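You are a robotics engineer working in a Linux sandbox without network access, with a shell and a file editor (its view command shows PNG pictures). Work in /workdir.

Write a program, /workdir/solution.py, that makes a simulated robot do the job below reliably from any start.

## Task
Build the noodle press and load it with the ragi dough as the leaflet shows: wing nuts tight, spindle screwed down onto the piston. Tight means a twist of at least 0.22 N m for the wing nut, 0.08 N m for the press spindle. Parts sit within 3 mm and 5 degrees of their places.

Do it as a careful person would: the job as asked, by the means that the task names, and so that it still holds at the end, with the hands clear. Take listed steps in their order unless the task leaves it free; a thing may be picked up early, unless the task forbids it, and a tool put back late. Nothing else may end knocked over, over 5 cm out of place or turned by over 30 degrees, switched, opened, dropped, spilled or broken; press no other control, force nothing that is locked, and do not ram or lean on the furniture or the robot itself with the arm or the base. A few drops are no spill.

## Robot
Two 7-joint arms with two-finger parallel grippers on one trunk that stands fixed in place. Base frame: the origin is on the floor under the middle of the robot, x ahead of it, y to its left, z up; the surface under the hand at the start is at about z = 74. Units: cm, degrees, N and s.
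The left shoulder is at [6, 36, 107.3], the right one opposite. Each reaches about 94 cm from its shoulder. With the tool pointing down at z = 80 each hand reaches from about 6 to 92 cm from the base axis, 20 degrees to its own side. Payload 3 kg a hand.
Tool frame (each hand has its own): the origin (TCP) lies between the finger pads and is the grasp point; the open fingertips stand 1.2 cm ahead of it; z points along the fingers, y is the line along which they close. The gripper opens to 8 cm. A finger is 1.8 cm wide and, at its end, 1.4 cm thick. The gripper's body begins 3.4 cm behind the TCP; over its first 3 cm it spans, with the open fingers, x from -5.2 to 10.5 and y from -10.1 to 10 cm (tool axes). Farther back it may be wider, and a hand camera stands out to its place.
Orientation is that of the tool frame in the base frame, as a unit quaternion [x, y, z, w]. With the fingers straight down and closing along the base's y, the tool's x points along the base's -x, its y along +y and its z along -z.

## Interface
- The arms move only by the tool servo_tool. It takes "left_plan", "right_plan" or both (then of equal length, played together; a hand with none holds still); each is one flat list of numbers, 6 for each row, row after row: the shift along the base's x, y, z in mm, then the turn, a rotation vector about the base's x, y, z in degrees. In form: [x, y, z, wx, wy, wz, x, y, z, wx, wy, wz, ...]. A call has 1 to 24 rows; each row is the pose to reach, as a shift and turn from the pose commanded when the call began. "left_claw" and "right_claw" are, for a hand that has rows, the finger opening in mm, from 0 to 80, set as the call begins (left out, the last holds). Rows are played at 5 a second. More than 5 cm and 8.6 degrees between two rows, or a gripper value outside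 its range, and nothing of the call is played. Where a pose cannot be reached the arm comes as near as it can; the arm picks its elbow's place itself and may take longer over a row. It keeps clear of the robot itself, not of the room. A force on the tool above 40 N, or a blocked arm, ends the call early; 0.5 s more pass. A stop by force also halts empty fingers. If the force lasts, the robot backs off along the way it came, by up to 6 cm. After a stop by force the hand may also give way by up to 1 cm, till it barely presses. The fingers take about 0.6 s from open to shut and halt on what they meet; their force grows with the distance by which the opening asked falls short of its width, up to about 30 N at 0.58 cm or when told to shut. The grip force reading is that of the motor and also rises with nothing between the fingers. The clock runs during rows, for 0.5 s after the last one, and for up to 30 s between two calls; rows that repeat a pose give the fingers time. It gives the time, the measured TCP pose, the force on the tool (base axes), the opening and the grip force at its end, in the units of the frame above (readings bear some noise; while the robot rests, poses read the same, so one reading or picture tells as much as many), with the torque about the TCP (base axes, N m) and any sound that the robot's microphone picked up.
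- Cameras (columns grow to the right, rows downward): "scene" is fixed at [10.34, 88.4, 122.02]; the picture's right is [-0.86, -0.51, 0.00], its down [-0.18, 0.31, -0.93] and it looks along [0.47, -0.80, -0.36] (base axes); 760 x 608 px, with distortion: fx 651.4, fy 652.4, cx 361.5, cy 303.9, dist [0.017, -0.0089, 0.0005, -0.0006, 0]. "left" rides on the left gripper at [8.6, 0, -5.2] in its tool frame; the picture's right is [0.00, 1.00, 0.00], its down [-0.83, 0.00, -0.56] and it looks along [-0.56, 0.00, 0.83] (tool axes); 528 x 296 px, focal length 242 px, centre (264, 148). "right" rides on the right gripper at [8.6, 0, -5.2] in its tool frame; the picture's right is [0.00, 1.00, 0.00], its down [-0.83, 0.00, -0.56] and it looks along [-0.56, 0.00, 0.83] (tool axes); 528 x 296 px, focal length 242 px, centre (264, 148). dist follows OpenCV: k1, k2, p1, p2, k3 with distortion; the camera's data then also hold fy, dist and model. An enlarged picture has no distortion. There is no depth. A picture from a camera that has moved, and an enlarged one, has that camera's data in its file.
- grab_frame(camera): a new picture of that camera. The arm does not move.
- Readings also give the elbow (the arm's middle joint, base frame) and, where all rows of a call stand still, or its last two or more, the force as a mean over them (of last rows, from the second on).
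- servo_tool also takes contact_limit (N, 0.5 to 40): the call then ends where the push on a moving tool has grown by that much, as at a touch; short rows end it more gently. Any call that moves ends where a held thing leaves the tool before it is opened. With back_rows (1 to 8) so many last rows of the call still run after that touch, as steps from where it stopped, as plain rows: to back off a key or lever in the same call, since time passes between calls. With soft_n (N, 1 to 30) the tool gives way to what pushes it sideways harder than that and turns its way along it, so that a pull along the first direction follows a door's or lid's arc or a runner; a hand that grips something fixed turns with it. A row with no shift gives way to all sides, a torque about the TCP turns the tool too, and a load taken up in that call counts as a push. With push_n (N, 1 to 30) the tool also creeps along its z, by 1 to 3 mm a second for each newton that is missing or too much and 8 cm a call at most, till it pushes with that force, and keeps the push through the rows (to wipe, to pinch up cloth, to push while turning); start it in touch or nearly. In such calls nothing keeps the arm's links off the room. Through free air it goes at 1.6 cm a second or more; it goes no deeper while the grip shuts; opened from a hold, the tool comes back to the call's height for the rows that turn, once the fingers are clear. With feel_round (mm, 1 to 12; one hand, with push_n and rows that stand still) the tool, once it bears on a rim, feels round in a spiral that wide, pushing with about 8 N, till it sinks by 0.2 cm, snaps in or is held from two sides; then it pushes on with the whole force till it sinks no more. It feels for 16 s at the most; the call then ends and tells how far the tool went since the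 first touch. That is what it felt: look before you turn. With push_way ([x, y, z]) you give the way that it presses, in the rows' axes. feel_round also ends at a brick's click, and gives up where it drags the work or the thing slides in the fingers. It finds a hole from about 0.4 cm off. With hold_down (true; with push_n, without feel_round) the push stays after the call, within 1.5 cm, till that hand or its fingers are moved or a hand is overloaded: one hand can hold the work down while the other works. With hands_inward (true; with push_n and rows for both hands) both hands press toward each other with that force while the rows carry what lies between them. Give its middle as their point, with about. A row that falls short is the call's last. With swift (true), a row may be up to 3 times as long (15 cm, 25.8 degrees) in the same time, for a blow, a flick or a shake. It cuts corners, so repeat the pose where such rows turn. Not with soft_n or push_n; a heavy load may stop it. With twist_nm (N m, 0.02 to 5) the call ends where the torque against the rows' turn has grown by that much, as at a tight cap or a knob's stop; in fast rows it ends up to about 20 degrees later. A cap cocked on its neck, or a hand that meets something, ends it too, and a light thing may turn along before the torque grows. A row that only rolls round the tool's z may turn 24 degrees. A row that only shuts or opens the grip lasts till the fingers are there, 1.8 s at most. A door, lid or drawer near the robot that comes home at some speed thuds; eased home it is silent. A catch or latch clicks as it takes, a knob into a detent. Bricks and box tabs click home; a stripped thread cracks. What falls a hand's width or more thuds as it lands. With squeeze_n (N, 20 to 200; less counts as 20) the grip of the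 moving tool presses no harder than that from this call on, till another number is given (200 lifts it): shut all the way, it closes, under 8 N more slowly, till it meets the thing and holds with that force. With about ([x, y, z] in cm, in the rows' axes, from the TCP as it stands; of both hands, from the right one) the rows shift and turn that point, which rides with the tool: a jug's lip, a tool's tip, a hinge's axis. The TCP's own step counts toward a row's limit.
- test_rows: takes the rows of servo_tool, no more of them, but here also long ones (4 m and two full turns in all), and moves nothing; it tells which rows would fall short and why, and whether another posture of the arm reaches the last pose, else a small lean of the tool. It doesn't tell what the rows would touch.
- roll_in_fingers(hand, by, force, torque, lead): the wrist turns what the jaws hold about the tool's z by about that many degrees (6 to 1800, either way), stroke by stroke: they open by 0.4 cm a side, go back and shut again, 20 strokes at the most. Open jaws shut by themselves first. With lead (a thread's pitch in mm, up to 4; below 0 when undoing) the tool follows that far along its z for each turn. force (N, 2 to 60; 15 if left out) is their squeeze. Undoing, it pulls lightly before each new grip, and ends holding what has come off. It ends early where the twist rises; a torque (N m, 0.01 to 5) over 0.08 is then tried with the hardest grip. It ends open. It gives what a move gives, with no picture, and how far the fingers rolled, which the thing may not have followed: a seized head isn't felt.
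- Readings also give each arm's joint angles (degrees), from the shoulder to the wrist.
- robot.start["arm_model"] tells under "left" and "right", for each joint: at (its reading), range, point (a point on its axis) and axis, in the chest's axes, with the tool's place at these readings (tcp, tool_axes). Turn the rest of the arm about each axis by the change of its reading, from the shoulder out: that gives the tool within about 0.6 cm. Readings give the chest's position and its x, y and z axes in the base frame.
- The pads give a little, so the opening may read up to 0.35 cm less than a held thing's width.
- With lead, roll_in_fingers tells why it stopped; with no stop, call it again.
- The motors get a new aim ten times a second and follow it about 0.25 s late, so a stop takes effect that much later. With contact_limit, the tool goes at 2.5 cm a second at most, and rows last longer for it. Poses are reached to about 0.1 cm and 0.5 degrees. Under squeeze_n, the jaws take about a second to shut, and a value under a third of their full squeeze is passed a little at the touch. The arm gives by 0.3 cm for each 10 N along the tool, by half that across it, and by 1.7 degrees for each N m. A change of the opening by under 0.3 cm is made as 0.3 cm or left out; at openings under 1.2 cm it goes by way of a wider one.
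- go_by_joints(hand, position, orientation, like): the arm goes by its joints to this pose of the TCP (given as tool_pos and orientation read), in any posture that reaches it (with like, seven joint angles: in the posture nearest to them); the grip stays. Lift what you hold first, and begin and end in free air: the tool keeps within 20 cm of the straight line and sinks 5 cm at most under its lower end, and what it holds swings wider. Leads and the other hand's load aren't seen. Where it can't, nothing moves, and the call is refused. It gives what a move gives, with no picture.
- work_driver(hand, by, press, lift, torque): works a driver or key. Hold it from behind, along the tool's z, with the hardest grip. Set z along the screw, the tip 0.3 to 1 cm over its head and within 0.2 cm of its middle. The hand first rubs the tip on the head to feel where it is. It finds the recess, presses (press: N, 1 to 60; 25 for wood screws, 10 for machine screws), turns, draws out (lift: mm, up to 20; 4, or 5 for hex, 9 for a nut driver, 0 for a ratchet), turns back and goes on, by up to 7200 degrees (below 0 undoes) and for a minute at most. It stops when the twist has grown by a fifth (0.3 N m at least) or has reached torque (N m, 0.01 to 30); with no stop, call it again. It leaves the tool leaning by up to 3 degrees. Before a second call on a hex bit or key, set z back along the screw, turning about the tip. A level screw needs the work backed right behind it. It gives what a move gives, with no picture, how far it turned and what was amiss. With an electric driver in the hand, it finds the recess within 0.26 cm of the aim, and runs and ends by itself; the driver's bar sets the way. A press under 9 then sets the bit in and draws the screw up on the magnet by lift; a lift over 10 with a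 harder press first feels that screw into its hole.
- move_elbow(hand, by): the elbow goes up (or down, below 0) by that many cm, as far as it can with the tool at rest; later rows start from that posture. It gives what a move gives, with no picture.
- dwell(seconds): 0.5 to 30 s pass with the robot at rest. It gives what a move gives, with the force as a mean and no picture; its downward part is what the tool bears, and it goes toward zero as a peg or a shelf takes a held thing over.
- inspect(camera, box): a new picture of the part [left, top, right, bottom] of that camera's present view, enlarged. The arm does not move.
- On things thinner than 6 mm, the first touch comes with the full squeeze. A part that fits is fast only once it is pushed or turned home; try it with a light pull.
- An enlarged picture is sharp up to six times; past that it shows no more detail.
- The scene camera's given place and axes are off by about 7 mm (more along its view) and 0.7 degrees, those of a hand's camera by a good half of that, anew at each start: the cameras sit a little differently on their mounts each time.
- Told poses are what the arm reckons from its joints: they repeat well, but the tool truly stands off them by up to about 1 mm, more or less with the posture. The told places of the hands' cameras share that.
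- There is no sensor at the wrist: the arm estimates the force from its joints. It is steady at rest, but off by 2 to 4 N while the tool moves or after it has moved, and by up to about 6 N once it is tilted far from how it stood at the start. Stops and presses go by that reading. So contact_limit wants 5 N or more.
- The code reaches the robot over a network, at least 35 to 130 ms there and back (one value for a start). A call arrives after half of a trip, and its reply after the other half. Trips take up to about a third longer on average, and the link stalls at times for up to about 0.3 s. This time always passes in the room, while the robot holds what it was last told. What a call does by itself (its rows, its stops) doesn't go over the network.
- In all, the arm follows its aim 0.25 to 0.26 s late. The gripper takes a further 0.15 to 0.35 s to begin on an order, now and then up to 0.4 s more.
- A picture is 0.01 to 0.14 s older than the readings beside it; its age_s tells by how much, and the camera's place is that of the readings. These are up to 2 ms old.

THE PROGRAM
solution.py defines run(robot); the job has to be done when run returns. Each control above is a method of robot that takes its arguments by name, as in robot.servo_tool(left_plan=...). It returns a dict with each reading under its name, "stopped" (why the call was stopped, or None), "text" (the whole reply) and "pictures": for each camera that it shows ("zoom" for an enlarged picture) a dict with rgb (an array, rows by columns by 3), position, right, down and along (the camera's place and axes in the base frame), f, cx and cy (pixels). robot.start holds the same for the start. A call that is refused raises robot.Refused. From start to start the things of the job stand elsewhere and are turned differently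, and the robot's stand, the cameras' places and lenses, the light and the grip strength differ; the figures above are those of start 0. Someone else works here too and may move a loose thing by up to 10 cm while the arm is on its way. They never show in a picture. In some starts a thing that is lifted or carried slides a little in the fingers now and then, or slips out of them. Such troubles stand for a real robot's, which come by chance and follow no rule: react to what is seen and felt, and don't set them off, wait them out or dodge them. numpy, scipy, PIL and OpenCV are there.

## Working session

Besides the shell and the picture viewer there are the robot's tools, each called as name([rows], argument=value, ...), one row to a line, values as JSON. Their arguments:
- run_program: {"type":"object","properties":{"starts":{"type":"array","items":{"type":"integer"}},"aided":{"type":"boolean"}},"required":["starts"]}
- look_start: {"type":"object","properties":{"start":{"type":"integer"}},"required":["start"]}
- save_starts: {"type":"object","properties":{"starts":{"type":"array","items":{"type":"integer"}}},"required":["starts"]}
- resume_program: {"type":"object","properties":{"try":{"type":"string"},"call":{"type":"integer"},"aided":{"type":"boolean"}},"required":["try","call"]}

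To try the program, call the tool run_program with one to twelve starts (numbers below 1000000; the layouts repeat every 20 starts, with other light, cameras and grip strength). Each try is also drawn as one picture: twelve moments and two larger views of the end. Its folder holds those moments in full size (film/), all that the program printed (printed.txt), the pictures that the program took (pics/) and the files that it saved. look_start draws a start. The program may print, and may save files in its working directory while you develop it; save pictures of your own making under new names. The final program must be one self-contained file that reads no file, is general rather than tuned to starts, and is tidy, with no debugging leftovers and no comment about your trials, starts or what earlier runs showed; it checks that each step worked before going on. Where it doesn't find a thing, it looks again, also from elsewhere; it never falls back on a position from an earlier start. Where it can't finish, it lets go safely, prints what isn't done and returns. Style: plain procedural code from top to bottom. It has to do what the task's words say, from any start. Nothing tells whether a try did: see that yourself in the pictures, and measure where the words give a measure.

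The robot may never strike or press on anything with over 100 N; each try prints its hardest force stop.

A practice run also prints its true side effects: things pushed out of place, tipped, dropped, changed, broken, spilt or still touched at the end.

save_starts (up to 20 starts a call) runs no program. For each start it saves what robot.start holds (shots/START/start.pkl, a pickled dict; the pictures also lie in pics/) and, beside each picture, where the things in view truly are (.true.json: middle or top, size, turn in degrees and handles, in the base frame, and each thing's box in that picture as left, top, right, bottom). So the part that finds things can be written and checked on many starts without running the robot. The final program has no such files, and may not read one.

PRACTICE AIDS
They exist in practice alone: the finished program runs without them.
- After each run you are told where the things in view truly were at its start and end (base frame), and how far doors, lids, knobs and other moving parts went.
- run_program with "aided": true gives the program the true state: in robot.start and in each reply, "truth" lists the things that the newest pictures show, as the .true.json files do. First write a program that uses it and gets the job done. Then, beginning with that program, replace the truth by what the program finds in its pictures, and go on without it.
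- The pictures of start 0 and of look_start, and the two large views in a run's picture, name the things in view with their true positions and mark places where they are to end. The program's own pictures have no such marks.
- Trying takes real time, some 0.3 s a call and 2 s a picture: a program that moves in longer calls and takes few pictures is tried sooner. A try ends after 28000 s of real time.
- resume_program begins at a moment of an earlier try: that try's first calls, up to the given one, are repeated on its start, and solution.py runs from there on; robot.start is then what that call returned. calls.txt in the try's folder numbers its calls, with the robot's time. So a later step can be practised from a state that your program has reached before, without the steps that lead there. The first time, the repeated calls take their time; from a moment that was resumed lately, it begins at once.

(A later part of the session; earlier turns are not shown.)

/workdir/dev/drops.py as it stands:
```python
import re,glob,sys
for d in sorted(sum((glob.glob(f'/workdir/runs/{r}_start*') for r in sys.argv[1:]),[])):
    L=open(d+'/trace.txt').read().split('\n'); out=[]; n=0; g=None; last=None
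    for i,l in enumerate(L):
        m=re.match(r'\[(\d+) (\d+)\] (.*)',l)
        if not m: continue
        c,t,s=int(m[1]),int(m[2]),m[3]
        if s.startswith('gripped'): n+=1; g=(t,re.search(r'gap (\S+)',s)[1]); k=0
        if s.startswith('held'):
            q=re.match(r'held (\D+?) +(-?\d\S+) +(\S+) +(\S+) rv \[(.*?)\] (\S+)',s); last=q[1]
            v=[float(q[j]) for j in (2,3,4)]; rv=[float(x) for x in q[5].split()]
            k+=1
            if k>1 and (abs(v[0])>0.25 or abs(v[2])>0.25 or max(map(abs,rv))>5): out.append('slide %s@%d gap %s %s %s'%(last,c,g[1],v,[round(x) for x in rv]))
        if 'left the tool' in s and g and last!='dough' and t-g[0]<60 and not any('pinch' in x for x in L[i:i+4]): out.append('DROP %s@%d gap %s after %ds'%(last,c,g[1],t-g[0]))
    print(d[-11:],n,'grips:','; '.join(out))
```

run_program(starts=[121,122,123,124,126,127,128,129,132,136,139,145])

```text
start 121: the program ran to its end; ended at 1696 s after 1081 calls; force stops 0; side effects: none; picture: runs/066_start121/film.png
truly, at the start (base frame, cm): press base middle [58.3, 9.6, 82.0], turned -90.0 degrees; steel noodle dish middle [39.7, 9.7, 75.2], turned 136.0 degrees; barrel cradle middle [68.1, 28.3, 75.8], turned -99.0 degrees; head plate middle [79.6, 46.1, 75.0], turned 2.0 degrees; press barrel middle [67.4, -18.2, 77.0], turned -121.0 degrees; noodle die middle [56.3, -32.1, 74.6], turned -39.0 degrees; ragi dough middle [43.3, -10.4, 75.9], turned -70.0 degrees; brass piston middle [42.2, -24.2, 75.6], turned -169.0 degrees; black press leg middle [37.1, -0.3, 76.7], turned 18.0 degrees; steel press sleeve middle [74.9, -11.2, 77.1], turned -157.0 degrees; black press leg middle [63.9, -25.6, 76.7], turned -169.0 degrees; steel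 press sleeve middle [58.5, -13.2, 77.1], turned -2.0 degrees; black press leg middle [67.9, -10.2, 76.7], turned 82.0 degrees; steel press sleeve middle [70.2, 8.4, 77.1], turned 103.0 degrees; wing nut middle [47.2, 25.8, 74.9], turned -103.0 degrees; wing nut middle [75.6, -20.1, 74.9], turned -21.0 degrees
truly, at the end (base frame, cm): press base middle [58.3, 9.7, 82.0], turned -90.0 degrees; steel noodle dish middle [58.2, 9.6, 77.0], turned 166.0 degrees; barrel cradle middle [60.0, 9.7, 81.7], turned -90.0 degrees; head plate middle [57.5, 11.1, 89.3], turned 30.0 degrees; press barrel middle [58.3, 9.7, 83.9], turned -77.0 degrees; brass piston middle [58.4, 9.7, 86.1], turned -139.0 degrees; black press leg middle [54.8, 3.8, 78.5], turned 43.0 degrees; steel press sleeve middle [55.0, 15.6, 85.2], turned -130.0 degrees; black press leg middle [65.1, 9.5, 78.5], turned -137.0 degrees; steel press sleeve middle [65.1, 9.6, 85.2], turned 22.0 degrees; black press leg middle [54.9, 15.5, 78.5], turned 86.0 degrees; steel press sleeve middle [54.9, 3.8, 85.2], turned 115.0 degrees; wing nut middle [54.9, 3.8, 90.1], turned 157.0 degrees; wing nut middle [65.1, 9.6, 90.1], turned 166.0 degrees; wing nut middle [55.0, 15.6, 90.1], turned -10.0 degrees; press spindle middle [58.3, 9.7, 92.1], turned 48.0 degrees
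The press is built and loaded.

start 122: the program ran to its end; ended at 1601 s after 1058 calls; force stops 0; side effects: none; picture: runs/066_start122/film.png
truly, at the start (base frame, cm): press base middle [52.3, 19.9, 82.0], turned -90.0 degrees; steel noodle dish middle [32.3, 31.4, 75.2], turned 77.0 degrees; barrel cradle middle [56.8, 39.6, 75.8], turned -76.0 degrees; head plate middle [61.9, 59.7, 75.0], turned -46.0 degrees; press barrel middle [72.2, -12.4, 77.0], turned 3.0 degrees; noodle die middle [55.3, 2.3, 74.6], turned 144.0 degrees; ragi dough middle [31.4, 7.3, 75.9], turned -82.0 degrees; brass piston middle [44.5, 1.1, 75.6], turned -48.0 degrees; black press leg middle [56.5, -13.3, 76.7], turned -85.0 degrees; steel press sleeve middle [32.2, 22.1, 77.1], turned -171.0 degrees; black press leg middle [58.5, -4.1, 76.7], turned -168.0 degrees; steel press sleeve middle [37.1, -10.8, 77.1], turned -25.0 degrees; black press leg middle [49.8, -16.3, 76.7], turned -94.0 degrees; steel press sleeve middle [40.3, -6.3, 77.1], turned 86.0 degrees; wing nut middle [44.4, 33.7, 74.9], turned 49.0 degrees; wing nut middle [42.1, -15.9, 74.9], turned 41.0 degrees
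truly, at the end (base frame, cm): press base middle [52.3, 19.9, 82.0], turned -91.0 degrees; steel noodle dish middle [52.3, 19.9, 77.0], turned -41.0 degrees; barrel cradle middle [54.0, 19.8, 81.7], turned -91.0 degrees; head plate middle [54.0, 19.9, 89.3], turned -91.0 degrees; press barrel middle [52.3, 19.8, 83.9], turned 33.0 degrees; brass piston middle [52.4, 19.8, 86.1], turned -3.0 degrees; black press leg middle [48.9, 25.8, 78.5], turned -55.0 degrees; steel press sleeve middle [48.8, 14.0, 85.2], turned -175.0 degrees; black press leg middle [48.8, 14.0, 78.5], turned -163.0 degrees; steel press sleeve middle [59.1, 19.8, 85.2], turned 36.0 degrees; black press leg middle [59.1, 19.8, 78.5], turned -55.0 degrees; steel press sleeve middle [49.0, 25.8, 85.2], turned 122.0 degrees; wing nut middle [48.9, 14.0, 90.2], turned -7.0 degrees; wing nut middle [59.1, 19.8, 90.1], turned 175.0 degrees; wing nut middle [49.0, 25.8, 90.1], turned 180.0 degrees; press spindle middle [52.3, 19.9, 92.1], turned 56.0 degrees
The press is built and loaded.

start 123: the program ran to its end; ended at 1560 s after 1058 calls; force stops 0; side effects: none; picture: runs/066_start123/film.png
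truly, at the start (base frame, cm): press base middle [46.2, 8.8, 82.0], turned -89.0 degrees; steel noodle dish middle [39.6, 24.8, 75.2], turned 8.0 degrees; barrel cradle middle [56.0, 31.5, 75.8], turned -80.0 degrees; head plate middle [68.0, 50.1, 75.0], turned 26.0 degrees; press barrel middle [34.8, -20.7, 77.0], turned -18.0 degrees; noodle die middle [43.3, -8.6, 74.6], turned -71.0 degrees; ragi dough middle [33.5, -10.0, 75.9], turned -90.0 degrees; brass piston middle [68.0, -25.6, 75.6], turned -158.0 degrees; black press leg middle [61.3, -6.8, 76.7], turned -98.0 degrees; steel press sleeve middle [27.3, 1.5, 77.1], turned -88.0 degrees; black press leg middle [68.0, -12.7, 76.7], turned 173.0 degrees; steel press sleeve middle [42.3, -27.8, 77.1], turned 29.0 degrees; black press leg middle [31.6, 1.9, 76.7], turned -22.0 degrees; steel press sleeve middle [55.6, -7.6, 77.1], turned -71.0 degrees; wing nut middle [63.8, 4.0, 74.9], turned -67.0 degrees; wing nut middle [33.4, -2.6, 74.9], turned -10.0 degrees
truly, at the end (base frame, cm): press base middle [46.2, 8.8, 82.0], turned -89.0 degrees; steel noodle dish middle [46.1, 8.8, 77.0], turned 36.0 degrees; barrel cradle middle [47.9, 9.0, 81.7], turned -89.0 degrees; head plate middle [45.3, 10.3, 89.3], turned 31.0 degrees; press barrel middle [46.2, 8.9, 83.9], turned 11.0 degrees; brass piston middle [46.1, 8.9, 86.1], turned -126.0 degrees; black press leg middle [42.6, 14.6, 78.5], turned -95.0 degrees; steel press sleeve middle [42.9, 2.9, 85.2], turned -75.0 degrees; black press leg middle [52.9, 8.9, 78.5], turned -160.0 degrees; steel press sleeve middle [52.9, 9.0, 85.2], turned 64.0 degrees; black press leg middle [42.9, 2.9, 78.5], turned -5.0 degrees; steel press sleeve middle [42.7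, 14.7, 85.2], turned -61.0 degrees; wing nut middle [42.6, 14.7, 90.1], turned 166.0 degrees; wing nut middle [42.9, 2.9, 90.2], turned -23.0 degrees; wing nut middle [53.0, 9.0, 90.2], turned -16.0 degrees; press spindle middle [46.1, 8.8, 92.1], turned 41.0 degrees
The press is built and loaded.

start 124: the program ran to its end; ended at 1568 s after 1058 calls; force stops 0; side effects: none; picture: runs/066_start124/film.png
truly, at the start (base frame, cm): press base middle [48.0, 25.0, 82.0], turned -90.0 degrees; steel noodle dish middle [31.1, 40.6, 75.2], turned 25.0 degrees; barrel cradle middle [54.8, 43.6, 75.8], turned -84.0 degrees; head plate middle [58.4, 61.8, 75.0], turned -173.0 degrees; press barrel middle [58.3, -0.7, 77.0], turned -36.0 degrees; noodle die middle [29.7, -4.9, 74.6], turned -76.0 degrees; ragi dough middle [31.7, 6.4, 75.9], turned -91.0 degrees; brass piston middle [32.3, 24.2, 75.6], turned 50.0 degrees; black press leg middle [51.3, -17.0, 76.7], turned -45.0 degrees; steel press sleeve middle [48.3, 3.3, 77.1], turned -16.0 degrees; black press leg middle [43.2, -2.1, 76.7], turned 57.0 degrees; steel press sleeve middle [40.6, 8.3, 77.1], turned -57.0 degrees; black press leg middle [55.9, -12.6, 76.7], turned -178.0 degrees; steel press sleeve middle [37.3, -16.4, 77.1], turned 48.0 degrees; wing nut middle [52.1, 10.9, 74.9], turned -21.0 degrees; wing nut middle [49.1, -4.7, 74.9], turned -67.0 degrees
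truly, at the end (base frame, cm): press base middle [48.0, 25.0, 82.0], turned -90.0 degrees; steel noodle dish middle [48.0, 24.9, 77.0], turned -5.0 degrees; barrel cradle middle [47.1, 26.5, 81.7], turned 30.0 degrees; head plate middle [47.1, 23.6, 89.3], turned 150.0 degrees; press barrel middle [47.9, 25.0, 83.9], turned -4.0 degrees; brass piston middle [47.9, 25.0, 86.1], turned 65.0 degrees; black press leg middle [54.8, 25.1, 78.5], turned 32.0 degrees; steel press sleeve middle [44.6, 31.0, 85.2], turned -1.0 degrees; black press leg middle [44.6, 19.1, 78.5], turned 71.0 degrees; steel press sleeve middle [44.6, 19.1, 85.2], turned -49.0 degrees; black press leg middle [44.5, 30.9, 78.5], turned -137.0 degrees; steel press sleeve middle [54.8, 25.0, 85.2], turned 93.0 degrees; wing nut middle [44.6, 19.1, 90.2], turned -13.0 degrees; wing nut middle [44.6, 30.9, 90.1], turned 180.0 degrees; wing nut middle [54.8, 25.0, 90.2], turned 3.0 degrees; press spindle middle [47.9, 25.1, 92.1], turned -120.0 degrees
The press is built and loaded.

start 126: the program ran to its end; ended at 1810 s after 1195 calls; force stops 0; side effects: none; picture: runs/066_start126/film.png
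truly, at the start (base frame, cm): press base middle [46.5, 19.6, 82.0], turned -90.0 degrees; steel noodle dish middle [35.2, 35.7, 75.2], turned -86.0 degrees; barrel cradle middle [52.3, 43.6, 75.8], turned -82.0 degrees; head plate middle [49.9, 64.7, 75.0], turned 69.0 degrees; press barrel middle [46.3, 1.1, 77.0], turned 98.0 degrees; noodle die middle [57.8, -2.9, 74.6], turned -134.0 degrees; ragi dough middle [32.5, 3.0, 75.9], turned -96.0 degrees; brass piston middle [73.7, -1.4, 75.6], turned 6.0 degrees; black press leg middle [47.5, -8.4, 76.7], turned 54.0 degrees; steel press sleeve middle [51.6, 32.9, 77.1], turned 8.0 degrees; black press leg middle [64.2, 9.2, 76.7], turned 175.0 degrees; steel press sleeve middle [30.9, -14.9, 77.1], turned 100.0 degrees; black press leg middle [29.4, -7.8, 76.7], turned -158.0 degrees; steel press sleeve middle [63.5, 4.3, 77.1], turned -37.0 degrees; wing nut middle [50.9, -21.8, 74.9], turned 174.0 degrees; wing nut middle [39.9, -9.3, 74.9], turned -133.0 degrees
truly, at the end (base frame, cm): press base middle [46.5, 19.6, 82.0], turned -90.0 degrees; steel noodle dish middle [46.6, 19.5, 77.0], turned -133.0 degrees; barrel cradle middle [48.2, 19.6, 81.7], turned -90.0 degrees; head plate middle [45.7, 21.1, 89.3], turned 29.0 degrees; press barrel middle [46.4, 19.6, 83.9], turned 115.0 degrees; brass piston middle [46.3, 19.7, 86.1], turned -25.0 degrees; black press leg middle [43.1, 25.5, 78.5], turned 82.0 degrees; steel press sleeve middle [43.1, 13.8, 85.2], turned 65.0 degrees; black press leg middle [43.0, 13.7, 78.5], turned 103.0 degrees; steel press sleeve middle [53.3, 19.6, 85.2], turned 145.0 degrees; black press leg middle [53.2, 19.6, 78.5], turned -136.0 degrees; steel press sleeve middle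 [43.1, 25.5, 85.2], turned -16.0 degrees; wing nut middle [53.3, 19.6, 90.2], turned 180.0 degrees; wing nut middle [43.1, 25.5, 90.2], turned -179.0 degrees; wing nut middle [43.1, 13.7, 90.1], turned -32.0 degrees; press spindle middle [46.5, 19.6, 92.1], turned 52.0 degrees
The press is built and loaded.

start 127: the program ran to its end; ended at 1614 s after 1107 calls; force stops 0; side effects: none; picture: runs/066_start127/film.png
truly, at the start (base frame, cm): press base middle [65.6, 15.7, 82.0], turned -91.0 degrees; steel noodle dish middle [47.3, 29.6, 75.2], turned 160.0 degrees; barrel cradle middle [72.5, 33.6, 75.8], turned -89.0 degrees; head plate middle [80.0, 53.3, 75.0], turned -100.0 degrees; press barrel middle [72.1, -12.7, 77.0], turned -139.0 degrees; noodle die middle [52.1, -22.8, 74.6], turned 100.0 degrees; ragi dough middle [49.8, -2.7, 75.9], turned -77.0 degrees; brass piston middle [69.8, -0.5, 75.6], turned -20.0 degrees; black press leg middle [43.2, 6.8, 76.7], turned -44.0 degrees; steel press sleeve middle [79.3, 13.8, 77.1], turned 37.0 degrees; black press leg middle [61.8, -24.6, 76.7], turned -165.0 degrees; steel press sleeve middle [78.9, -22.0, 77.1], turned -62.0 degrees; black press leg middle [61.6, -3.4, 76.7], turned 56.0 degrees; steel press sleeve middle [79.7, 3.1, 77.1], turned -42.0 degrees; wing nut middle [51.7, 18.8, 74.9], turned 47.0 degrees; wing nut middle [58.8, -10.2, 74.9], turned 175.0 degrees
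truly, at the end (base frame, cm): press base middle [65.6, 15.7, 82.0], turned -91.0 degrees; steel noodle dish middle [65.5, 15.7, 77.0], turned 141.0 degrees; barrel cradle middle [67.3, 15.8, 81.7], turned -91.0 degrees; head plate middle [67.3, 15.7, 89.3], turned -92.0 degrees; press barrel middle [65.6, 15.7, 83.9], turned -66.0 degrees; brass piston middle [65.6, 15.8, 86.1], turned -3.0 degrees; black press leg middle [72.3, 15.6, 78.5], turned -30.0 degrees; steel press sleeve middle [72.4, 15.5, 85.2], turned -4.0 degrees; black press leg middle [62.0, 10.0, 78.5], turned -133.0 degrees; steel press sleeve middle [62.3, 21.7, 85.2], turned -31.0 degrees; black press leg middle [62.4, 21.7, 78.5], turned 81.0 degrees; steel press sleeve middle [62.1, 9.9, 85.2], turned -16.0 degrees; wing nut middle [62.1, 9.9, 90.1], turned -14.0 degrees; wing nut middle [72.4, 15.6, 90.2], turned 177.0 degrees; wing nut middle [62.3, 21.7, 90.1], turned -6.0 degrees; press spindle middle [65.6, 15.7, 92.1], turned -124.0 degrees
The press is built and loaded.

start 128: the program ran to its end; ended at 1601 s after 1106 calls; force stops 0; side effects: none; picture: runs/066_start128/film.png
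truly, at the start (base frame, cm): press base middle [67.3, 14.2, 82.0], turned 179.0 degrees; steel noodle dish middle [47.9, 31.2, 75.2], turned 93.0 degrees; barrel cradle middle [69.0, 38.0, 75.8], turned -78.0 degrees; head plate middle [55.0, 61.5, 75.0], turned 12.0 degrees; press barrel middle [80.2, -24.1, 77.0], turned 164.0 degrees; noodle die middle [74.4, -6.0, 74.6], turned -141.0 degrees; ragi dough middle [48.5, -5.0, 75.9], turned -90.0 degrees; brass piston middle [43.8, 6.0, 75.6], turned -26.0 degrees; black press leg middle [50.8, -24.2, 76.7], turned -115.0 degrees; steel press sleeve middle [51.7, 15.3, 77.1], turned 112.0 degrees; black press leg middle [83.2, -11.2, 76.7], turned 99.0 degrees; steel press sleeve middle [64.7, -17.5, 77.1], turned 64.0 degrees; black press leg middle [49.0, -15.0, 76.7], turned -119.0 degrees; steel press sleeve middle [63.1, -3.0, 77.1], turned -50.0 degrees; wing nut middle [60.8, -11.1, 74.9], turned 17.0 degrees; wing nut middle [46.2, 13.7, 74.9], turned -60.0 degrees
truly, at the end (base frame, cm): press base middle [67.3, 14.2, 82.0], turned 178.0 degrees; steel noodle dish middle [67.4, 14.2, 77.0], turned 62.0 degrees; barrel cradle middle [68.8, 15.0, 81.7], turned -62.0 degrees; head plate middle [68.8, 15.1, 89.3], turned -62.0 degrees; press barrel middle [67.3, 14.2, 83.9], turned -152.0 degrees; brass piston middle [67.4, 14.3, 86.1], turned -29.0 degrees; black press leg middle [73.3, 17.4, 78.5], turned -81.0 degrees; steel press sleeve middle [67.1, 7.5, 85.2], turned 126.0 degrees; black press leg middle [67.1, 7.4, 78.5], turned 111.0 degrees; steel press sleeve middle [61.5, 17.9, 85.2], turned 86.0 degrees; black press leg middle [61.6, 17.9, 78.5], turned -89.0 degrees; steel press sleeve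 middle [73.4, 17.4, 85.2], turned -16.0 degrees; wing nut middle [61.6, 17.8, 90.1], turned 170.0 degrees; wing nut middle [67.1, 7.4, 90.1], turned 160.0 degrees; wing nut middle [73.3, 17.4, 90.2], turned -174.0 degrees; press spindle middle [67.3, 14.3, 92.1], turned 56.0 degrees
The press is built and loaded.

start 129: the program ran to its end; ended at 1638 s after 1151 calls; force stops 0; side effects: none; picture: runs/066_start129/film.png
truly, at the start (base frame, cm): press base middle [46.1, 7.4, 82.0], turned -100.0 degrees; steel noodle dish middle [32.5, 26.5, 75.2], turned 148.0 degrees; barrel cradle middle [52.2, 27.1, 75.8], turned -86.0 degrees; head plate middle [52.5, 56.3, 75.0], turned 72.0 degrees; press barrel middle [44.7, -8.8, 77.0], turned -169.0 degrees; noodle die middle [39.0, -23.8, 74.6], turned 137.0 degrees; ragi dough middle [33.4, -8.7, 75.9], turned -91.0 degrees; brass piston middle [31.2, -19.0, 75.6], turned 73.0 degrees; black press leg middle [56.3, -13.3, 76.7], turned -149.0 degrees; steel press sleeve middle [64.5, 20.3, 77.1], turned -117.0 degrees; black press leg middle [52.8, -31.1, 76.7], turned 127.0 degrees; steel press sleeve middle [48.8, -36.2, 77.1], turned -6.0 degrees; black press leg middle [63.9, -5.0, 76.7], turned -107.0 degrees; steel press sleeve middle [59.1, 5.0, 77.1], turned -21.0 degrees; wing nut middle [29.5, -30.1, 74.9], turned -91.0 degrees; wing nut middle [48.9, -21.9, 74.9], turned -72.0 degrees
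truly, at the end (base frame, cm): press base middle [46.1, 7.4, 82.0], turned -101.0 degrees; steel noodle dish middle [46.2, 7.5, 77.0], turned 60.0 degrees; barrel cradle middle [47.8, 7.1, 81.7], turned -101.0 degrees; head plate middle [45.5, 9.1, 89.3], turned 19.0 degrees; press barrel middle [46.1, 7.4, 83.9], turned -169.0 degrees; brass piston middle [46.2, 7.4, 86.1], turned 91.0 degrees; black press leg middle [43.9, 13.8, 78.5], turned -121.0 degrees; steel press sleeve middle [43.9, 13.8, 85.2], turned -135.0 degrees; black press leg middle [52.8, 6.1, 78.5], turned 157.0 degrees; steel press sleeve middle [52.8, 6.2, 85.2], turned 33.0 degrees; black press leg middle [41.6, 2.3, 78.5], turned -88.0 degrees; steel press sleeve middle [41.7, 2.2, 85.2], turned 1.0 degrees; wing nut middle [52.8, 6.1, 90.1], turned -21.0 degrees; wing nut middle [43.9, 13.8, 90.1], turned 160.0 degrees; wing nut middle [41.7, 2.3, 90.1], turned -28.0 degrees; press spindle middle [46.1, 7.4, 92.1], turned 39.0 degrees
The press is built and loaded.

start 132: the program ran to its end; ended at 1648 s after 1131 calls; force stops 0; side effects: none; picture: runs/066_start132/film.png
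truly, at the start (base frame, cm): press base middle [47.0, 16.3, 82.0], turned 80.0 degrees; steel noodle dish middle [38.2, 35.1, 75.2], turned -28.0 degrees; barrel cradle middle [59.0, 39.5, 75.8], turned -58.0 degrees; head plate middle [62.6, 63.0, 75.0], turned 31.0 degrees; press barrel middle [50.2, -21.1, 77.0], turned -83.0 degrees; noodle die middle [70.5, -12.2, 74.6], turned 129.0 degrees; ragi dough middle [37.5, -1.6, 75.9], turned -100.0 degrees; brass piston middle [66.1, 3.6, 75.6], turned -5.0 degrees; black press leg middle [58.6, -4.3, 76.7], turned -44.0 degrees; steel press sleeve middle [46.9, 0.2, 77.1], turned 160.0 degrees; black press leg middle [55.7, 2.7, 76.7], turned 33.0 degrees; steel press sleeve middle [64.3, 22.6, 77.1], turned -126.0 degrees; black press leg middle [62.9, -15.7, 76.7], turned -63.0 degrees; steel press sleeve middle [69.0, 21.1, 77.1], turned 2.0 degrees; wing nut middle [68.8, 11.3, 74.9], turned -148.0 degrees; wing nut middle [33.1, 24.7, 74.9], turned -143.0 degrees
truly, at the end (base frame, cm): press base middle [47.0, 16.3, 82.0], turned 79.0 degrees; steel noodle dish middle [47.0, 16.4, 77.0], turned -144.0 degrees; barrel cradle middle [48.1, 17.7, 81.7], turned -41.0 degrees; head plate middle [48.0, 17.6, 89.3], turned -41.0 degrees; press barrel middle [47.0, 16.5, 83.9], turned -48.0 degrees; brass piston middle [47.0, 16.5, 86.1], turned -4.0 degrees; black press leg middle [40.3, 17.6, 78.5], turned -31.0 degrees; steel press sleeve middle [51.4, 21.4, 85.2], turned -176.0 degrees; black press leg middle [49.3, 9.9, 78.5], turned 29.0 degrees; steel press sleeve middle [49.3, 9.9, 85.2], turned -134.0 degrees; black press leg middle [51.4, 21.5, 78.5], turned -33.0 degrees; steel press sleeve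 middle [40.3, 17.5, 85.2], turned -8.0 degrees; wing nut middle [40.3, 17.6, 90.2], turned -14.0 degrees; wing nut middle [49.3, 9.9, 90.1], turned -30.0 degrees; wing nut middle [51.4, 21.5, 90.1], turned -5.0 degrees; press spindle middle [46.9, 16.3, 92.1], turned 49.0 degrees
The press is built and loaded.

start 136: the program ran to its end; ended at 1598 s after 1012 calls; force stops 0; side effects: none; picture: runs/066_start136/film.png
truly, at the start (base frame, cm): press base middle [52.6, 18.2, 82.0], turned -90.0 degrees; steel noodle dish middle [38.0, 34.0, 75.2], turned -89.0 degrees; barrel cradle middle [60.6, 36.8, 75.8], turned -97.0 degrees; head plate middle [74.8, 58.7, 75.0], turned 114.0 degrees; press barrel middle [71.4, -10.4, 77.0], turned 169.0 degrees; noodle die middle [47.7, -18.0, 74.6], turned -87.0 degrees; ragi dough middle [39.5, -1.6, 75.9], turned -98.0 degrees; brass piston middle [50.3, 0.5, 75.6], turned 85.0 degrees; black press leg middle [40.3, 21.5, 76.7], turned -86.0 degrees; steel press sleeve middle [59.4, 4.4, 77.1], turned -17.0 degrees; black press leg middle [37.1, -19.5, 76.7], turned -44.0 degrees; steel press sleeve middle [40.9, 12.4, 77.1], turned 104.0 degrees; black press leg middle [35.9, 19.7, 76.7], turned -87.0 degrees; steel press sleeve middle [47.6, -10.0, 77.1], turned -134.0 degrees; wing nut middle [62.1, -22.7, 74.9], turned 98.0 degrees; wing nut middle [31.8, 6.8, 74.9], turned 91.0 degrees
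truly, at the end (base frame, cm): press base middle [52.6, 18.2, 82.0], turned -90.0 degrees; steel noodle dish middle [52.6, 18.1, 77.0], turned -104.0 degrees; barrel cradle middle [54.2, 18.3, 81.7], turned -90.0 degrees; head plate middle [51.7, 19.7, 89.3], turned 30.0 degrees; press barrel middle [52.4, 18.4, 83.9], turned -148.0 degrees; brass piston middle [52.5, 18.4, 86.1], turned 84.0 degrees; black press leg middle [49.1, 12.4, 78.5], turned -101.0 degrees; steel press sleeve middle [49.2, 24.2, 85.2], turned -15.0 degrees; black press leg middle [59.4, 18.2, 78.5], turned -16.0 degrees; steel press sleeve middle [49.2, 12.4, 85.2], turned 95.0 degrees; black press leg middle [49.2, 24.2, 78.5], turned -99.0 degrees; steel press sleeve middle [59.4, 18.3, 85.2], turned -96.0 degrees; wing nut middle [59.4, 18.2, 90.2], turned 0.0 degrees; wing nut middle [49.2, 24.2, 90.1], turned 180.0 degrees; wing nut middle [49.1, 12.4, 90.1], turned -36.0 degrees; press spindle middle [52.5, 18.2, 92.1], turned -126.0 degrees
The press is built and loaded.

start 139: the program ran to its end; ended at 1723 s after 1152 calls; force stops 0; side effects: none; picture: runs/066_start139/film.png
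truly, at the start (base frame, cm): press base middle [53.0, 10.0, 82.0], turned -90.0 degrees; steel noodle dish middle [36.4, 33.6, 75.2], turned 5.0 degrees; barrel cradle middle [61.6, 30.4, 75.8], turned -69.0 degrees; head plate middle [70.8, 51.3, 75.0], turned -18.0 degrees; press barrel middle [67.5, -32.1, 77.0], turned -100.0 degrees; noodle die middle [45.8, -32.1, 74.6], turned 93.0 degrees; ragi dough middle [40.1, -11.6, 75.9], turned -96.0 degrees; brass piston middle [47.1, 25.8, 75.6], turned 53.0 degrees; black press leg middle [40.6, 7.2, 76.7], turned -129.0 degrees; steel press sleeve middle [60.3, -31.7, 77.1], turned 120.0 degrees; black press leg middle [31.5, -20.1, 76.7], turned -116.0 degrees; steel press sleeve middle [69.2, 5.8, 77.1], turned -149.0 degrees; black press leg middle [31.6, 7.3, 76.7], turned -50.0 degrees; steel press sleeve middle [52.6, -3.3, 77.1], turned 107.0 degrees; wing nut middle [53.1, -8.7, 74.9], turned 132.0 degrees; wing nut middle [38.5, 0.4, 74.9], turned -37.0 degrees
truly, at the end (base frame, cm): press base middle [53.0, 10.0, 82.0], turned -90.0 degrees; steel noodle dish middle [53.1, 9.9, 77.0], turned -27.0 degrees; barrel cradle middle [54.8, 10.0, 81.7], turned -90.0 degrees; head plate middle [54.7, 10.1, 89.3], turned -90.0 degrees; press barrel middle [53.0, 10.0, 83.9], turned -41.0 degrees; brass piston middle [53.1, 10.0, 86.1], turned 54.0 degrees; black press leg middle [49.6, 4.2, 78.5], turned -108.0 degrees; steel press sleeve middle [59.8, 10.0, 85.2], turned 161.0 degrees; black press leg middle [59.8, 10.0, 78.5], turned -100.0 degrees; steel press sleeve middle [49.6, 15.9, 85.2], turned 179.0 degrees; black press leg middle [49.6, 15.9, 78.5], turned -64.0 degrees; steel press sleeve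 middle [49.6, 4.2, 85.2], turned 99.0 degrees; wing nut middle [49.6, 15.9, 90.2], turned 160.0 degrees; wing nut middle [49.6, 4.1, 90.1], turned 144.0 degrees; wing nut middle [59.8, 10.0, 90.1], turned 92.0 degrees; press spindle middle [53.0, 10.1, 92.1], turned -134.0 degrees
The press is built and loaded.

start 145: the program ran to its end; ended at 1707 s after 1105 calls; force stops 0; side effects: none; picture: runs/066_start145/film.png
truly, at the start (base frame, cm): press base middle [47.2, 9.7, 82.0], turned -91.0 degrees; steel noodle dish middle [30.8, 12.7, 75.2], turned -167.0 degrees; barrel cradle middle [52.6, 30.0, 75.8], turned -79.0 degrees; head plate middle [57.3, 52.4, 75.0], turned 55.0 degrees; press barrel middle [53.6, -28.6, 77.0], turned 9.0 degrees; noodle die middle [32.3, -0.3, 74.6], turned -22.0 degrees; ragi dough middle [38.6, -15.2, 75.9], turned -63.0 degrees; brass piston middle [44.0, -28.0, 75.6], turned 72.0 degrees; black press leg middle [57.0, -17.2, 76.7], turned 172.0 degrees; steel press sleeve middle [61.0, 10.0, 77.1], turned 44.0 degrees; black press leg middle [64.6, -24.9, 76.7], turned 165.0 degrees; steel press sleeve middle [60.5, -3.9, 77.1], turned 126.0 degrees; black press leg middle [58.1, -12.3, 76.7], turned -70.0 degrees; steel press sleeve middle [53.8, -4.9, 77.1], turned 145.0 degrees; wing nut middle [30.1, -27.6, 74.9], turned 66.0 degrees; wing nut middle [60.9, 15.6, 74.9], turned -113.0 degrees
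truly, at the end (base frame, cm): press base middle [47.2, 9.7, 82.0], turned -92.0 degrees; steel noodle dish middle [47.2, 9.7, 77.0], turned -155.0 degrees; barrel cradle middle [48.9, 9.7, 81.7], turned -92.0 degrees; head plate middle [46.4, 11.2, 89.3], turned 28.0 degrees; press barrel middle [47.2, 9.7, 83.9], turned 54.0 degrees; brass piston middle [47.3, 9.8, 86.1], turned 105.0 degrees; black press leg middle [44.0, 15.7, 78.5], turned -169.0 degrees; steel press sleeve middle [43.7, 3.9, 85.2], turned 43.0 degrees; black press leg middle [54.0, 9.5, 78.5], turned -157.0 degrees; steel press sleeve middle [54.1, 9.5, 85.2], turned 149.0 degrees; black press leg middle [43.7, 3.9, 78.5], turned -65.0 degrees; steel press sleeve middle [44.0, 15.7, 85.2], turned 153.0 degrees; wing nut middle [54.0, 9.5, 90.1], turned -18.0 degrees; wing nut middle [43.7, 3.9, 90.2], turned -26.0 degrees; wing nut middle [44.0, 15.7, 90.1], turned 155.0 degrees; press spindle middle [47.2, 9.7, 92.1], turned 42.0 degrees
The press is built and loaded.
```

```bash
cd /workdir; for r in runs/066_*; do echo "$r: $(grep -B1 'tighten open' $r/trace.txt | grep -v '^--' | awk '/open/{printf "%s@%s ", $NF, y} {y=$NF}') OFFAIM $(grep -c OFFAIM $r/trace.txt) rocks $(grep -c rocked $r/trace.txt) drops $(grep -c 'left the tool' $r/trace.txt)"; done; awk '/===== 1[345]/{f=1} /===== 16/{f=0} f' runs/066_start139/trace.txt | grep -E "=====|touch|turned|pull|stroke|tighten|STOP|OFFAIM|LOOKED" | cut -c1-140 | awk '/stroke/{n++; if (n%4) next} 1' | tail -75
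```

```text
runs/066_start121: 0.61@18 0.54@21 0.56@18 0.92@-80  OFFAIM 2 rocks 1 drops 2
runs/066_start122: 0.58@19 0.61@21 0.47@29 0.35@-75  OFFAIM 20 rocks 1 drops 1
runs/066_start123: 0.53@23 0.52@25 0.54@29 0.42@-78  OFFAIM 2 rocks 1 drops 2
runs/066_start124: 0.52@24 0.61@15 0.42@32 0.25@-75 0.38@-77  OFFAIM 10 rocks 1 drops 1
runs/066_start126: 0.39@35 0.47@27 0.47@25 0.75@13 0.67@-80  OFFAIM 0 rocks 1 drops 4
runs/066_start127: 0.55@23 0.57@17 0.54@19 0.25@-72 0.64@-79  OFFAIM 2 rocks 1 drops 1
runs/066_start128: 0.50@31 0.37@29 0.61@16 0.64@12 0.53@-81  OFFAIM 4 rocks 1 drops 1
runs/066_start129: 0.63@20 0.56@18 0.36@31 0.48@23 0.82@-80  OFFAIM 28 rocks 1 drops 2
runs/066_start132: 0.59@21 0.32@26 0.50@23 0.66@9 0.36@-76  OFFAIM 0 rocks 1 drops 2
runs/066_start136: 0.46@27 0.49@23 0.59@14 0.72@-79  OFFAIM 0 rocks 1 drops 1
runs/066_start139: 0.79@-31 0.43@13 0.64@19 0.29@-77  OFFAIM 0 rocks 1 drops 3
runs/066_start145: 0.63@18 0.64@6 0.42@25 0.62@-81  OFFAIM 2 rocks 1 drops 2
[552 768] ===== 13 wing nut
[575 799] LOOKED wing nut True near [ 51.39 -28.44  74.84] est [ 48.2  -31.32  74.79] 90 []
[592 824] STOP stopped in row 8 (right hand): the force on the tool changed by as much as was asked; the commanded 
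[613 855] STOP stopped in row 6 (right hand): the force on the tool changed by as much as was asked; the commanded 
[614 856] STOP stopped in row 5 (right hand): the force on the tool changed by as much as was asked; the commanded 
[631 879] STOP stopped in row 13 (right hand): the held thing left the tool; the commanded pose is now the measured
[648 902] LOOKED wing nut True near [ 59.47 -13.29  74.  ] est [ 56.67 -17.07  74.95] 0 []
[668 945] touch -0.18 p [59.9  10.06 91.33] rv [   2.53    1.74 -153.85] F [-0.1, -1.6, 3.5] Tz -0.12 gap 1.66 28.8
[670 949] turned -0.29 p [59.84  9.98 91.22] rv [-0.13 -2.27 85.69] F [-0.6, -4.6, 1.9] Tz 0.04 gap 1.66 29.0
[671 953] turned -0.34 p [59.82 10.04 91.17] rv [  1.28  -1.05 -33.97] F [-3.6, -3.1, 1.5] Tz 0.0 gap 1.66 29.1
[672 954] pull 0.00 p [59.82 10.03 91.17] rv [  1.28  -0.81 -34.08] F [-2.7, -1.6, -7.0] Tz 0.0 gap 1.66 29.0
[697 997] stroke left 0.35/0.35 j7 48 p [59.8  10.04 90.95] rv [ 0.    0.11 -4.24] F [-1.4, -1.5, -1.1] Tz -0.02 gap 1.66 28.9
[721 1043] stroke left 0.10/0.13 j7 48 p [59.86 10.05 90.73] rv [ 0.    0.23 -4.36] F [0.8, -1.0, 0.1] Tz -0.07 gap 1.66 28.7
[745 1090] STOP stopped in row 13 (right hand): the torque grew by the amount asked; the commanded pose is now the m
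[745 1090] stroke left -0.02/-0.02 j7 -22 p [59.85 10.02 90.58] rv [ 0.    0.   72.02] F [0.2, 0.2, -0.6] Tz -0.25 gap 1.66 28.7
[748 1093] tighten [-0.26, -0.16, -0.11] idle 0.04 yaw -13
[752 1097] tighten [0.2, 0.32, 0.17] idle 0.04 yaw -16
[756 1101] tighten [0.5, 0.4, 0.34] idle 0.04 yaw -18
[760 1105] tighten [0.57, 0.34, 0.45] idle 0.04 yaw -21
[764 1109] tighten [0.25, 0.28, 0.33] idle 0.04 yaw -23
[768 1113] tighten [0.66, 0.54, 0.46] idle 0.04 yaw -26
[772 1117] tighten [0.45, 0.57, 0.36] idle 0.04 yaw -28
[776 1121] tighten [0.78, 0.55, 0.51] idle 0.04 yaw -31
[777 1123] tighten open -0.18 true 0.79
[779 1125] ===== 14 wing nut
[800 1157] STOP stopped in row 10 (left hand): the force on the tool changed by as much as was asked; the commanded 
[824 1189] touch -0.15 p [49.73 15.91 91.43] rv [-0.35  0.47 48.52] F [-1.1, -0.7, 4.6] Tz -0.1 gap 1.66 29.3
[826 1194] turned -0.27 p [49.68 15.91 91.31] rv [ -0.49  -0.12 -71.03] F [-1.1, -2.1, 1.0] Tz -0.15 gap 1.66 28.9
[827 1197] turned -0.32 p [49.63 15.96 91.26] rv [  0.68   0.85 168.75] F [-4.0, -1.0, -0.7] Tz -0.21 gap 1.66 28.8
[828 1199] pull 0.01 p [49.63 15.96 91.27] rv [  0.68   0.68 168.98] F [-3.2, -2.2, -10.5] Tz -0.21 gap 1.66 28.6
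[853 1243] stroke left 0.45/0.47 j7 -134 p [49.73 15.97 91.07] rv [  -0.     -0.   -159.38] F [0.1, 1.5, -0.3] Tz -0.03 gap 1.66 28.9
[877 1285] stroke left 0.20/0.20 j7 -134 p [49.67 15.95 90.8 ] rv [   0.16   -0.   -159.96] F [-0.4, 0.8, -0.4] Tz -0.19 gap 1.66 28.9
[901 1331] STOP stopped in row 9 (left hand): the torque grew by the amount asked; the commanded pose is now the mea
[901 1331] stroke left 0.07/0.07 j7 -23 p [49.66 15.92 90.67] rv [ -0.12  -0.12 -49.18] F [0.6, -0.4, -0.4] Tz -0.22 gap 1.66 28.7
[904 1335] tighten [-0.15, -0.16, -0.23] idle -0.15 yaw 21
[908 1339] tighten [0.2, 0.07, 0.15] idle -0.15 yaw 18
[912 1342] tighten [0.36, 0.26, 0.26] idle -0.15 yaw 16
[916 1346] tighten [0.35, 0.35, 0.34] idle -0.15 yaw 13
[917 1348] tighten open -0.08 true 0.43
[919 1351] ===== 15 wing nut
[940 1384] STOP stopped in row 8 (right hand): the force on the tool changed by as much as was asked; the commanded 
[964 1414] STOP stopped in row 7 (right hand): the force on the tool changed by as much as was asked; the commanded 
[965 1416] touch -0.15 p [49.65  4.11 91.35] rv [   1.25    0.16 -151.98] F [-0.5, -3.4, 4.5] Tz 0.0 gap 1.66 29.1
[967 1420] turned -0.19 p [49.63  4.06 91.31] rv [ 0.25 -0.76 87.89] F [-3.8, -4.1, 0.3] Tz 0.04 gap 1.66 29.0
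[968 1424] turned -0.23 p [49.64  4.13 91.27] rv [  0.7   -0.7  -31.91] F [-3.5, -1.8, 1.6] Tz -0.11 gap 1.66 29.0
[969 1426] pull 0.00 p [49.64  4.12 91.27] rv [  0.7   -0.7  -31.91] F [0.0, 1.7, -7.6] Tz -0.09 gap 1.66 28.7
[994 1468] stroke left 0.37/0.43 j7 44 p [49.67  4.08 91.03] rv [ 0.34 -0.23 -2.52] F [0.5, -0.6, 0.4] Tz -0.14 gap 1.66 29.0
[1018 1513] stroke left 0.12/0.14 j7 43 p [49.67  4.08 90.74] rv [ 0.34 -0.11 -2.41] F [-2.4, -1.7, 0.3] Tz -0.11 gap 1.66 28.7
[1042 1560] STOP stopped in row 8 (right hand): the torque grew by the amount asked; the commanded pose is now the me
[1042 1560] stroke left 0.00/0.00 j7 -74 p [49.68  4.1  90.6 ] rv [  0.28   0.14 121.18] F [-0.6, -1.3, -0.7] Tz -0.33 gap 1.66 29.0
[1045 1564] tighten [-0.27, -0.19, -0.23] idle -0.03 yaw 34
[1049 1568] tighten [0.16, 0.1, 0.2] idle -0.03 yaw 31
[1053 1572] tighten [0.06, 0.13, 0.1] idle -0.03 yaw 29
[1057 1576] tighten [0.45, 0.45, 0.31] idle -0.03 yaw 26
[1061 1580] tighten [0.39, 0.21, 0.35] idle -0.03 yaw 24
[1065 1584] tighten [0.42, 0.4, 0.26] idle -0.03 yaw 21
[1069 1588] tighten [0.48, 0.43, 0.43] idle -0.03 yaw 19
[1070 1589] tighten open -0.19 true 0.64
```

```bash
cd /workdir && python dev/drops.py 064 066 2>&1 | cut -c1-200 | tail -40; for r in 122 129 124; do grep -n "OFFAIM" runs/066_start$r/trace.txt | uniq -f2 | cut -c1-120 | head -8; done
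```

```text
64_start110 20 grips: 
64_start111 22 grips: 
64_start112 22 grips: 
64_start113 21 grips: slide dish@126 gap 0.29 [-0.12, -0.07, 1.08] [-2, 3, 1]; slide piston@345 gap 1.54 [-0.01, 0.03, 0.37] [1, 0, 0]; DROP wing nut@501 gap 4.03 after 6s; slide wing nut@666 gap 1.57
64_start114 24 grips: DROP leg@208 gap 2.16 after 3s; DROP sleeve@461 gap 1.74 after 2s
64_start115 21 grips: slide wing nut@488 gap 4.05 [0.02, 0.03, 0.03] [6, 12, -3]
64_start116 21 grips: 
64_start117 22 grips: slide wing nut@689 gap 1.66 [0.03, -0.01, 0.29] [-2, 0, 0]
64_start118 22 grips: 
64_start119 20 grips: 
64_start120 21 grips: 
64_start125 27 grips: DROP leg@180 gap 2.24 after 1s; DROP leg@231 gap 2.21 after 1s; slide cradle@287 gap 1.26 [-0.21, 0.01, 0.25] [-1, -2, 5]; DROP die@336 gap 4.54 after 3s; DROP wing nut@782 gap 4
66_start121 21 grips: DROP leg@167 gap 2.24 after 1s; slide cradle@290 gap 1.22 [0.12, -0.03, -0.01] [-1, -7, -1]
66_start122 21 grips: slide wing nut@516 gap 4.06 [0.01, 0.04, -0.02] [4, 10, -3]
66_start123 21 grips: 
66_start124 20 grips: 
66_start126 26 grips: DROP leg@152 gap 2.26 after 1s; DROP wing nut@548 gap 1.67 after 6s; DROP wing nut@906 gap 1.67 after 1s
66_start127 24 grips: 
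66_start128 23 grips: slide head plate@543 gap 3.3 [-0.0, 0.0, 0.0] [0, 0, 5]
66_start129 24 grips: DROP leg@156 gap 2.26 after 1s; DROP barrel@288 gap 5.39 after 3s; slide head plate@537 gap 3.32 [0.06, 0.03, 0.1] [0, 0, 8]
66_start132 23 grips: DROP head plate@464 gap 3.2 after 3s; slide wing nut@680 gap 1.44 [0.01, -0.02, -0.13] [-1, -5, 0]
66_start136 21 grips: slide wing nut@495 gap 4.04 [-0.21, 0.1, 0.19] [5, 11, -4]; slide wing nut@641 gap 4.06 [0.03, 0.11, 0.06] [5, 11, -4]
66_start139 23 grips: DROP sleeve@438 gap 1.73 after 3s; slide head plate@536 gap 3.34 [-0.0, -0.0, -0.02] [0, 0, -8]; DROP wing nut@631 gap 1.66 after 4s
66_start145 22 grips: DROP sleeve@379 gap 1.76 after 1s; slide head plate@495 gap 3.35 [0.09, 0.03, 0.08] [0, 0, 7]
26:[111 190] OFFAIM right  12.85  -0.23  -0.05 rv [ 0.08  0.41 16.25] 1.8973665961010275
31:[112 193] OFFAIM right  10.68  -0.32   0.00 rv [ 0.16 -0.16 13.8 ] 1.1575836902790226
42:[115 195] OFFAIM right   2.20   9.75  -0.01 rv [ 0.36 -0.1  73.3 ] 1.1357816691600546
26:[110 180] OFFAIM right  11.32  -3.25   0.05 rv [ 0.34  0.12 13.2 ] 1.0862780491200215
31:[111 180] OFFAIM right  11.33  -3.27   0.03 rv [ 0.16 -0.02 13.2 ] 1.148912529307606
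42:[114 183] OFFAIM right  10.38   3.05   0.03 rv [ 0.24  0.11 42.68] 1.1532562594670794
53:[117 188] OFFAIM right   4.51   6.25  -0.07 rv [ 0.27  0.02 63.06] 1.445683229480096
2:[77 91] OFFAIM right  -1.05  -3.00  -0.23 rv [  8.36  -0.05 -51.96] 1.2688577540449522
7:[78 92] OFFAIM right  -6.52  -0.35  -0.96 rv [  17.62   -0.3  -107.88] 0.714142842854285
246:[466 644] OFFAIM right  -0.01  -0.02  -0.57 rv [-0.07  0.02  0.11] 8.702873088813831
```

```bash
cd /workdir && sed -n 22,50p runs/066_start122/trace.txt | uniq -f2 | cut -c1-260; echo; sed -n 1,14p runs/066_start124/trace.txt | uniq -f2| cut -c1-260; echo; sed -n 240,250p runs/066_start124/trace.txt | cut -c1-200; grep -c "meet the other arm" runs/06[46]*/trace.txt | grep -v ":0"
```

```text
[107 148] wing nut  32.59  15.41  74.85 rv [  16.62 -122.04 -122.33] 0.78
[107 148] saved known at call 107
[110 184] REFUSED swing right  28.01 -60.02 110.99 rv [ 31.14 177.29   0.18]  26.09  26.87 111.00 rv [ 127.09 -127.47   -0.  ] it found no way there; nothing moved
[111 190]    > servo_tool right hand out of reach, approached as far as the arm can: row 19 (row 19: the arm would meet the other arm; short by 1.0 cm and 1.0 degrees)
[111 190] OFFAIM right  12.85  -0.23  -0.05 rv [ 0.08  0.41 16.25] 1.8973665961010275
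[112 193]    > servo_tool right hand out of reach, approached as far as the arm can: row 1 (row 1: the arm would meet the other arm; short by 2.1 cm and 3.0 degrees)
[112 193] OFFAIM right  10.68  -0.32   0.00 rv [ 0.16 -0.16 13.8 ] 1.1575836902790226
[113 193]    > test_rows right hand would fall short: row 2, 3, 4 (row 2: the arm would meet the other arm; short by 29.2 cm and 27.0 degrees; no clear posture reaches the last pose from here; it does with the tool turned by 
[113 193] OFFAIM right  10.68  -0.32   0.00 rv [ 0.16 -0.16 13.8 ] 1.1575836902790226
[114 194] REFUSED swing right  26.38  16.19 111.00 rv [-110.72  141.63    0.  ]  29.34  25.73 111.00 rv [173.79 -46.86   0.  ] it found no way there; nothing moved
[115 195]    > servo_tool right hand out of reach, approached as far as the arm can: row 1 (row 1: the arm would meet the other arm; short by 1.0 cm and 7.0 degrees)
[115 195] OFFAIM right   2.20   9.75  -0.01 rv [ 0.36 -0.1  73.3 ] 1.1357816691600546
[116 195]    > test_rows right hand would fall short: row 2, 3, 4 (row 2: joint 1 at its end (1 is at the shoulder); short by 27.4 cm and 76.0 degrees; another posture of the arm reaches the last pose)
[116 195] OFFAIM right   2.20   9.75  -0.01 rv [ 0.36 -0.1  73.3 ] 1.1357816691600546

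[77 91]    > servo_tool right hand out of reach, approached as far as the arm can: row 14 (row 14: the arm is stretched; short by 0.5 cm and 8.0 degrees)
[77 91] OFFAIM right  -1.05  -3.00  -0.23 rv [  8.36  -0.05 -51.96] 1.2688577540449522
[78 92]    > servo_tool right hand out of reach, approached as far as the arm can: row 2 (row 2: the arm is stretched; short by 0.4 cm and 5.0 degrees)
[78 92] OFFAIM right  -6.52  -0.35  -0.96 rv [  17.62   -0.3  -107.88] 0.714142842854285
[83 101] calib right 6 6 [0.01 0.01 0.   0.87] | [ 0.01 -0.01 -0.03  0.83] | [-0.01 -0.02  0.02  0.85] | [-0.   -0.01  0.07  0.82] | [-0.01  0.02 -0.01  0.85] | [ 0.03  0.01 -0.03  0.8 ]
[83 101] right mount   0.07  -0.34  -0.57 rv [-0.26  0.07  0.05] base  47.98  25.12  74.01 rv [ 0.02  0.01 -0.05]
[106 143] calib left 5 5 [-0.01 -0.02 -0.03  0.88] | [ 0.01  0.   -0.01  0.82] | [ 0.01  0.01 -0.01  0.83] | [-0.01 -0.01  0.01  0.88] | [-0.01  0.02  0.05  0.84]
[106 143] left mount  -0.31   0.11   0.53 rv [-0.17  0.04 -0.06] base  48.03  25.05  74.04 rv [ 0.01  0.02 -0.1 ]

[458 634] way 8 8 15 23 23 23 23 23
[461 638] held sleeve   0.00   0.01   0.03 rv [0.18 0.56 0.01] 1.00 gap 1.71 
[463 638] press  -0.06   0.05  -0.04 rv [-0.   -0.   -0.02] 0.85
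[464 640] err [-0.01 -0.05  0.37] [ 0.17  0.04 -0.11]
[465 642] STOP stopped in row 11 (right hand): the force on the tool changed by as much as was asked; the commanded
[466 644] stuck -1.03 p [44.69 19.15 94.4 ] rv [ 0.   -0.12 60.  ] F [-2.2, -2.3, 8.1] Tz 0.11 gap 1.71 39.8
[466 644] OFFAIM right  -0.01  -0.02  -0.57 rv [-0.07  0.02  0.11] 8.702873088813831
[466 644] OFFAIM right  -0.01  -0.02  -0.57 rv [-0.07  0.02  0.11] 8.702873088813831
[467 647] wiggle 0.06 0.00 p [44.69 19.15 94.4 ] rv [ 0.12 -0.24 60.  ] F [-1.0, -1.0, 2.7] Tz 0.1 gap 1.71 40.2
[468 651] wiggle 0.12 -0.28 p [44.69 19.09 94.12] rv [ 0.24 -0.12 60.  ] F [-1.9, 0.2, -1.8] Tz 0.11 gap 1.71 40.1
[470 655] down 0.05 p [44.62 19.11 87.65] rv [ 0.12 -0.24 60.  ] F [0.0, 0.0, -0.4] Tz -0.02 gap 1.71 40.2
runs/064_start118/trace.txt:1
runs/064_start125/trace.txt:2
runs/066_start122/trace.txt:5
runs/066_start126/trace.txt:1
runs/066_start129/trace.txt:8
runs/066_start132/trace.txt:1
```

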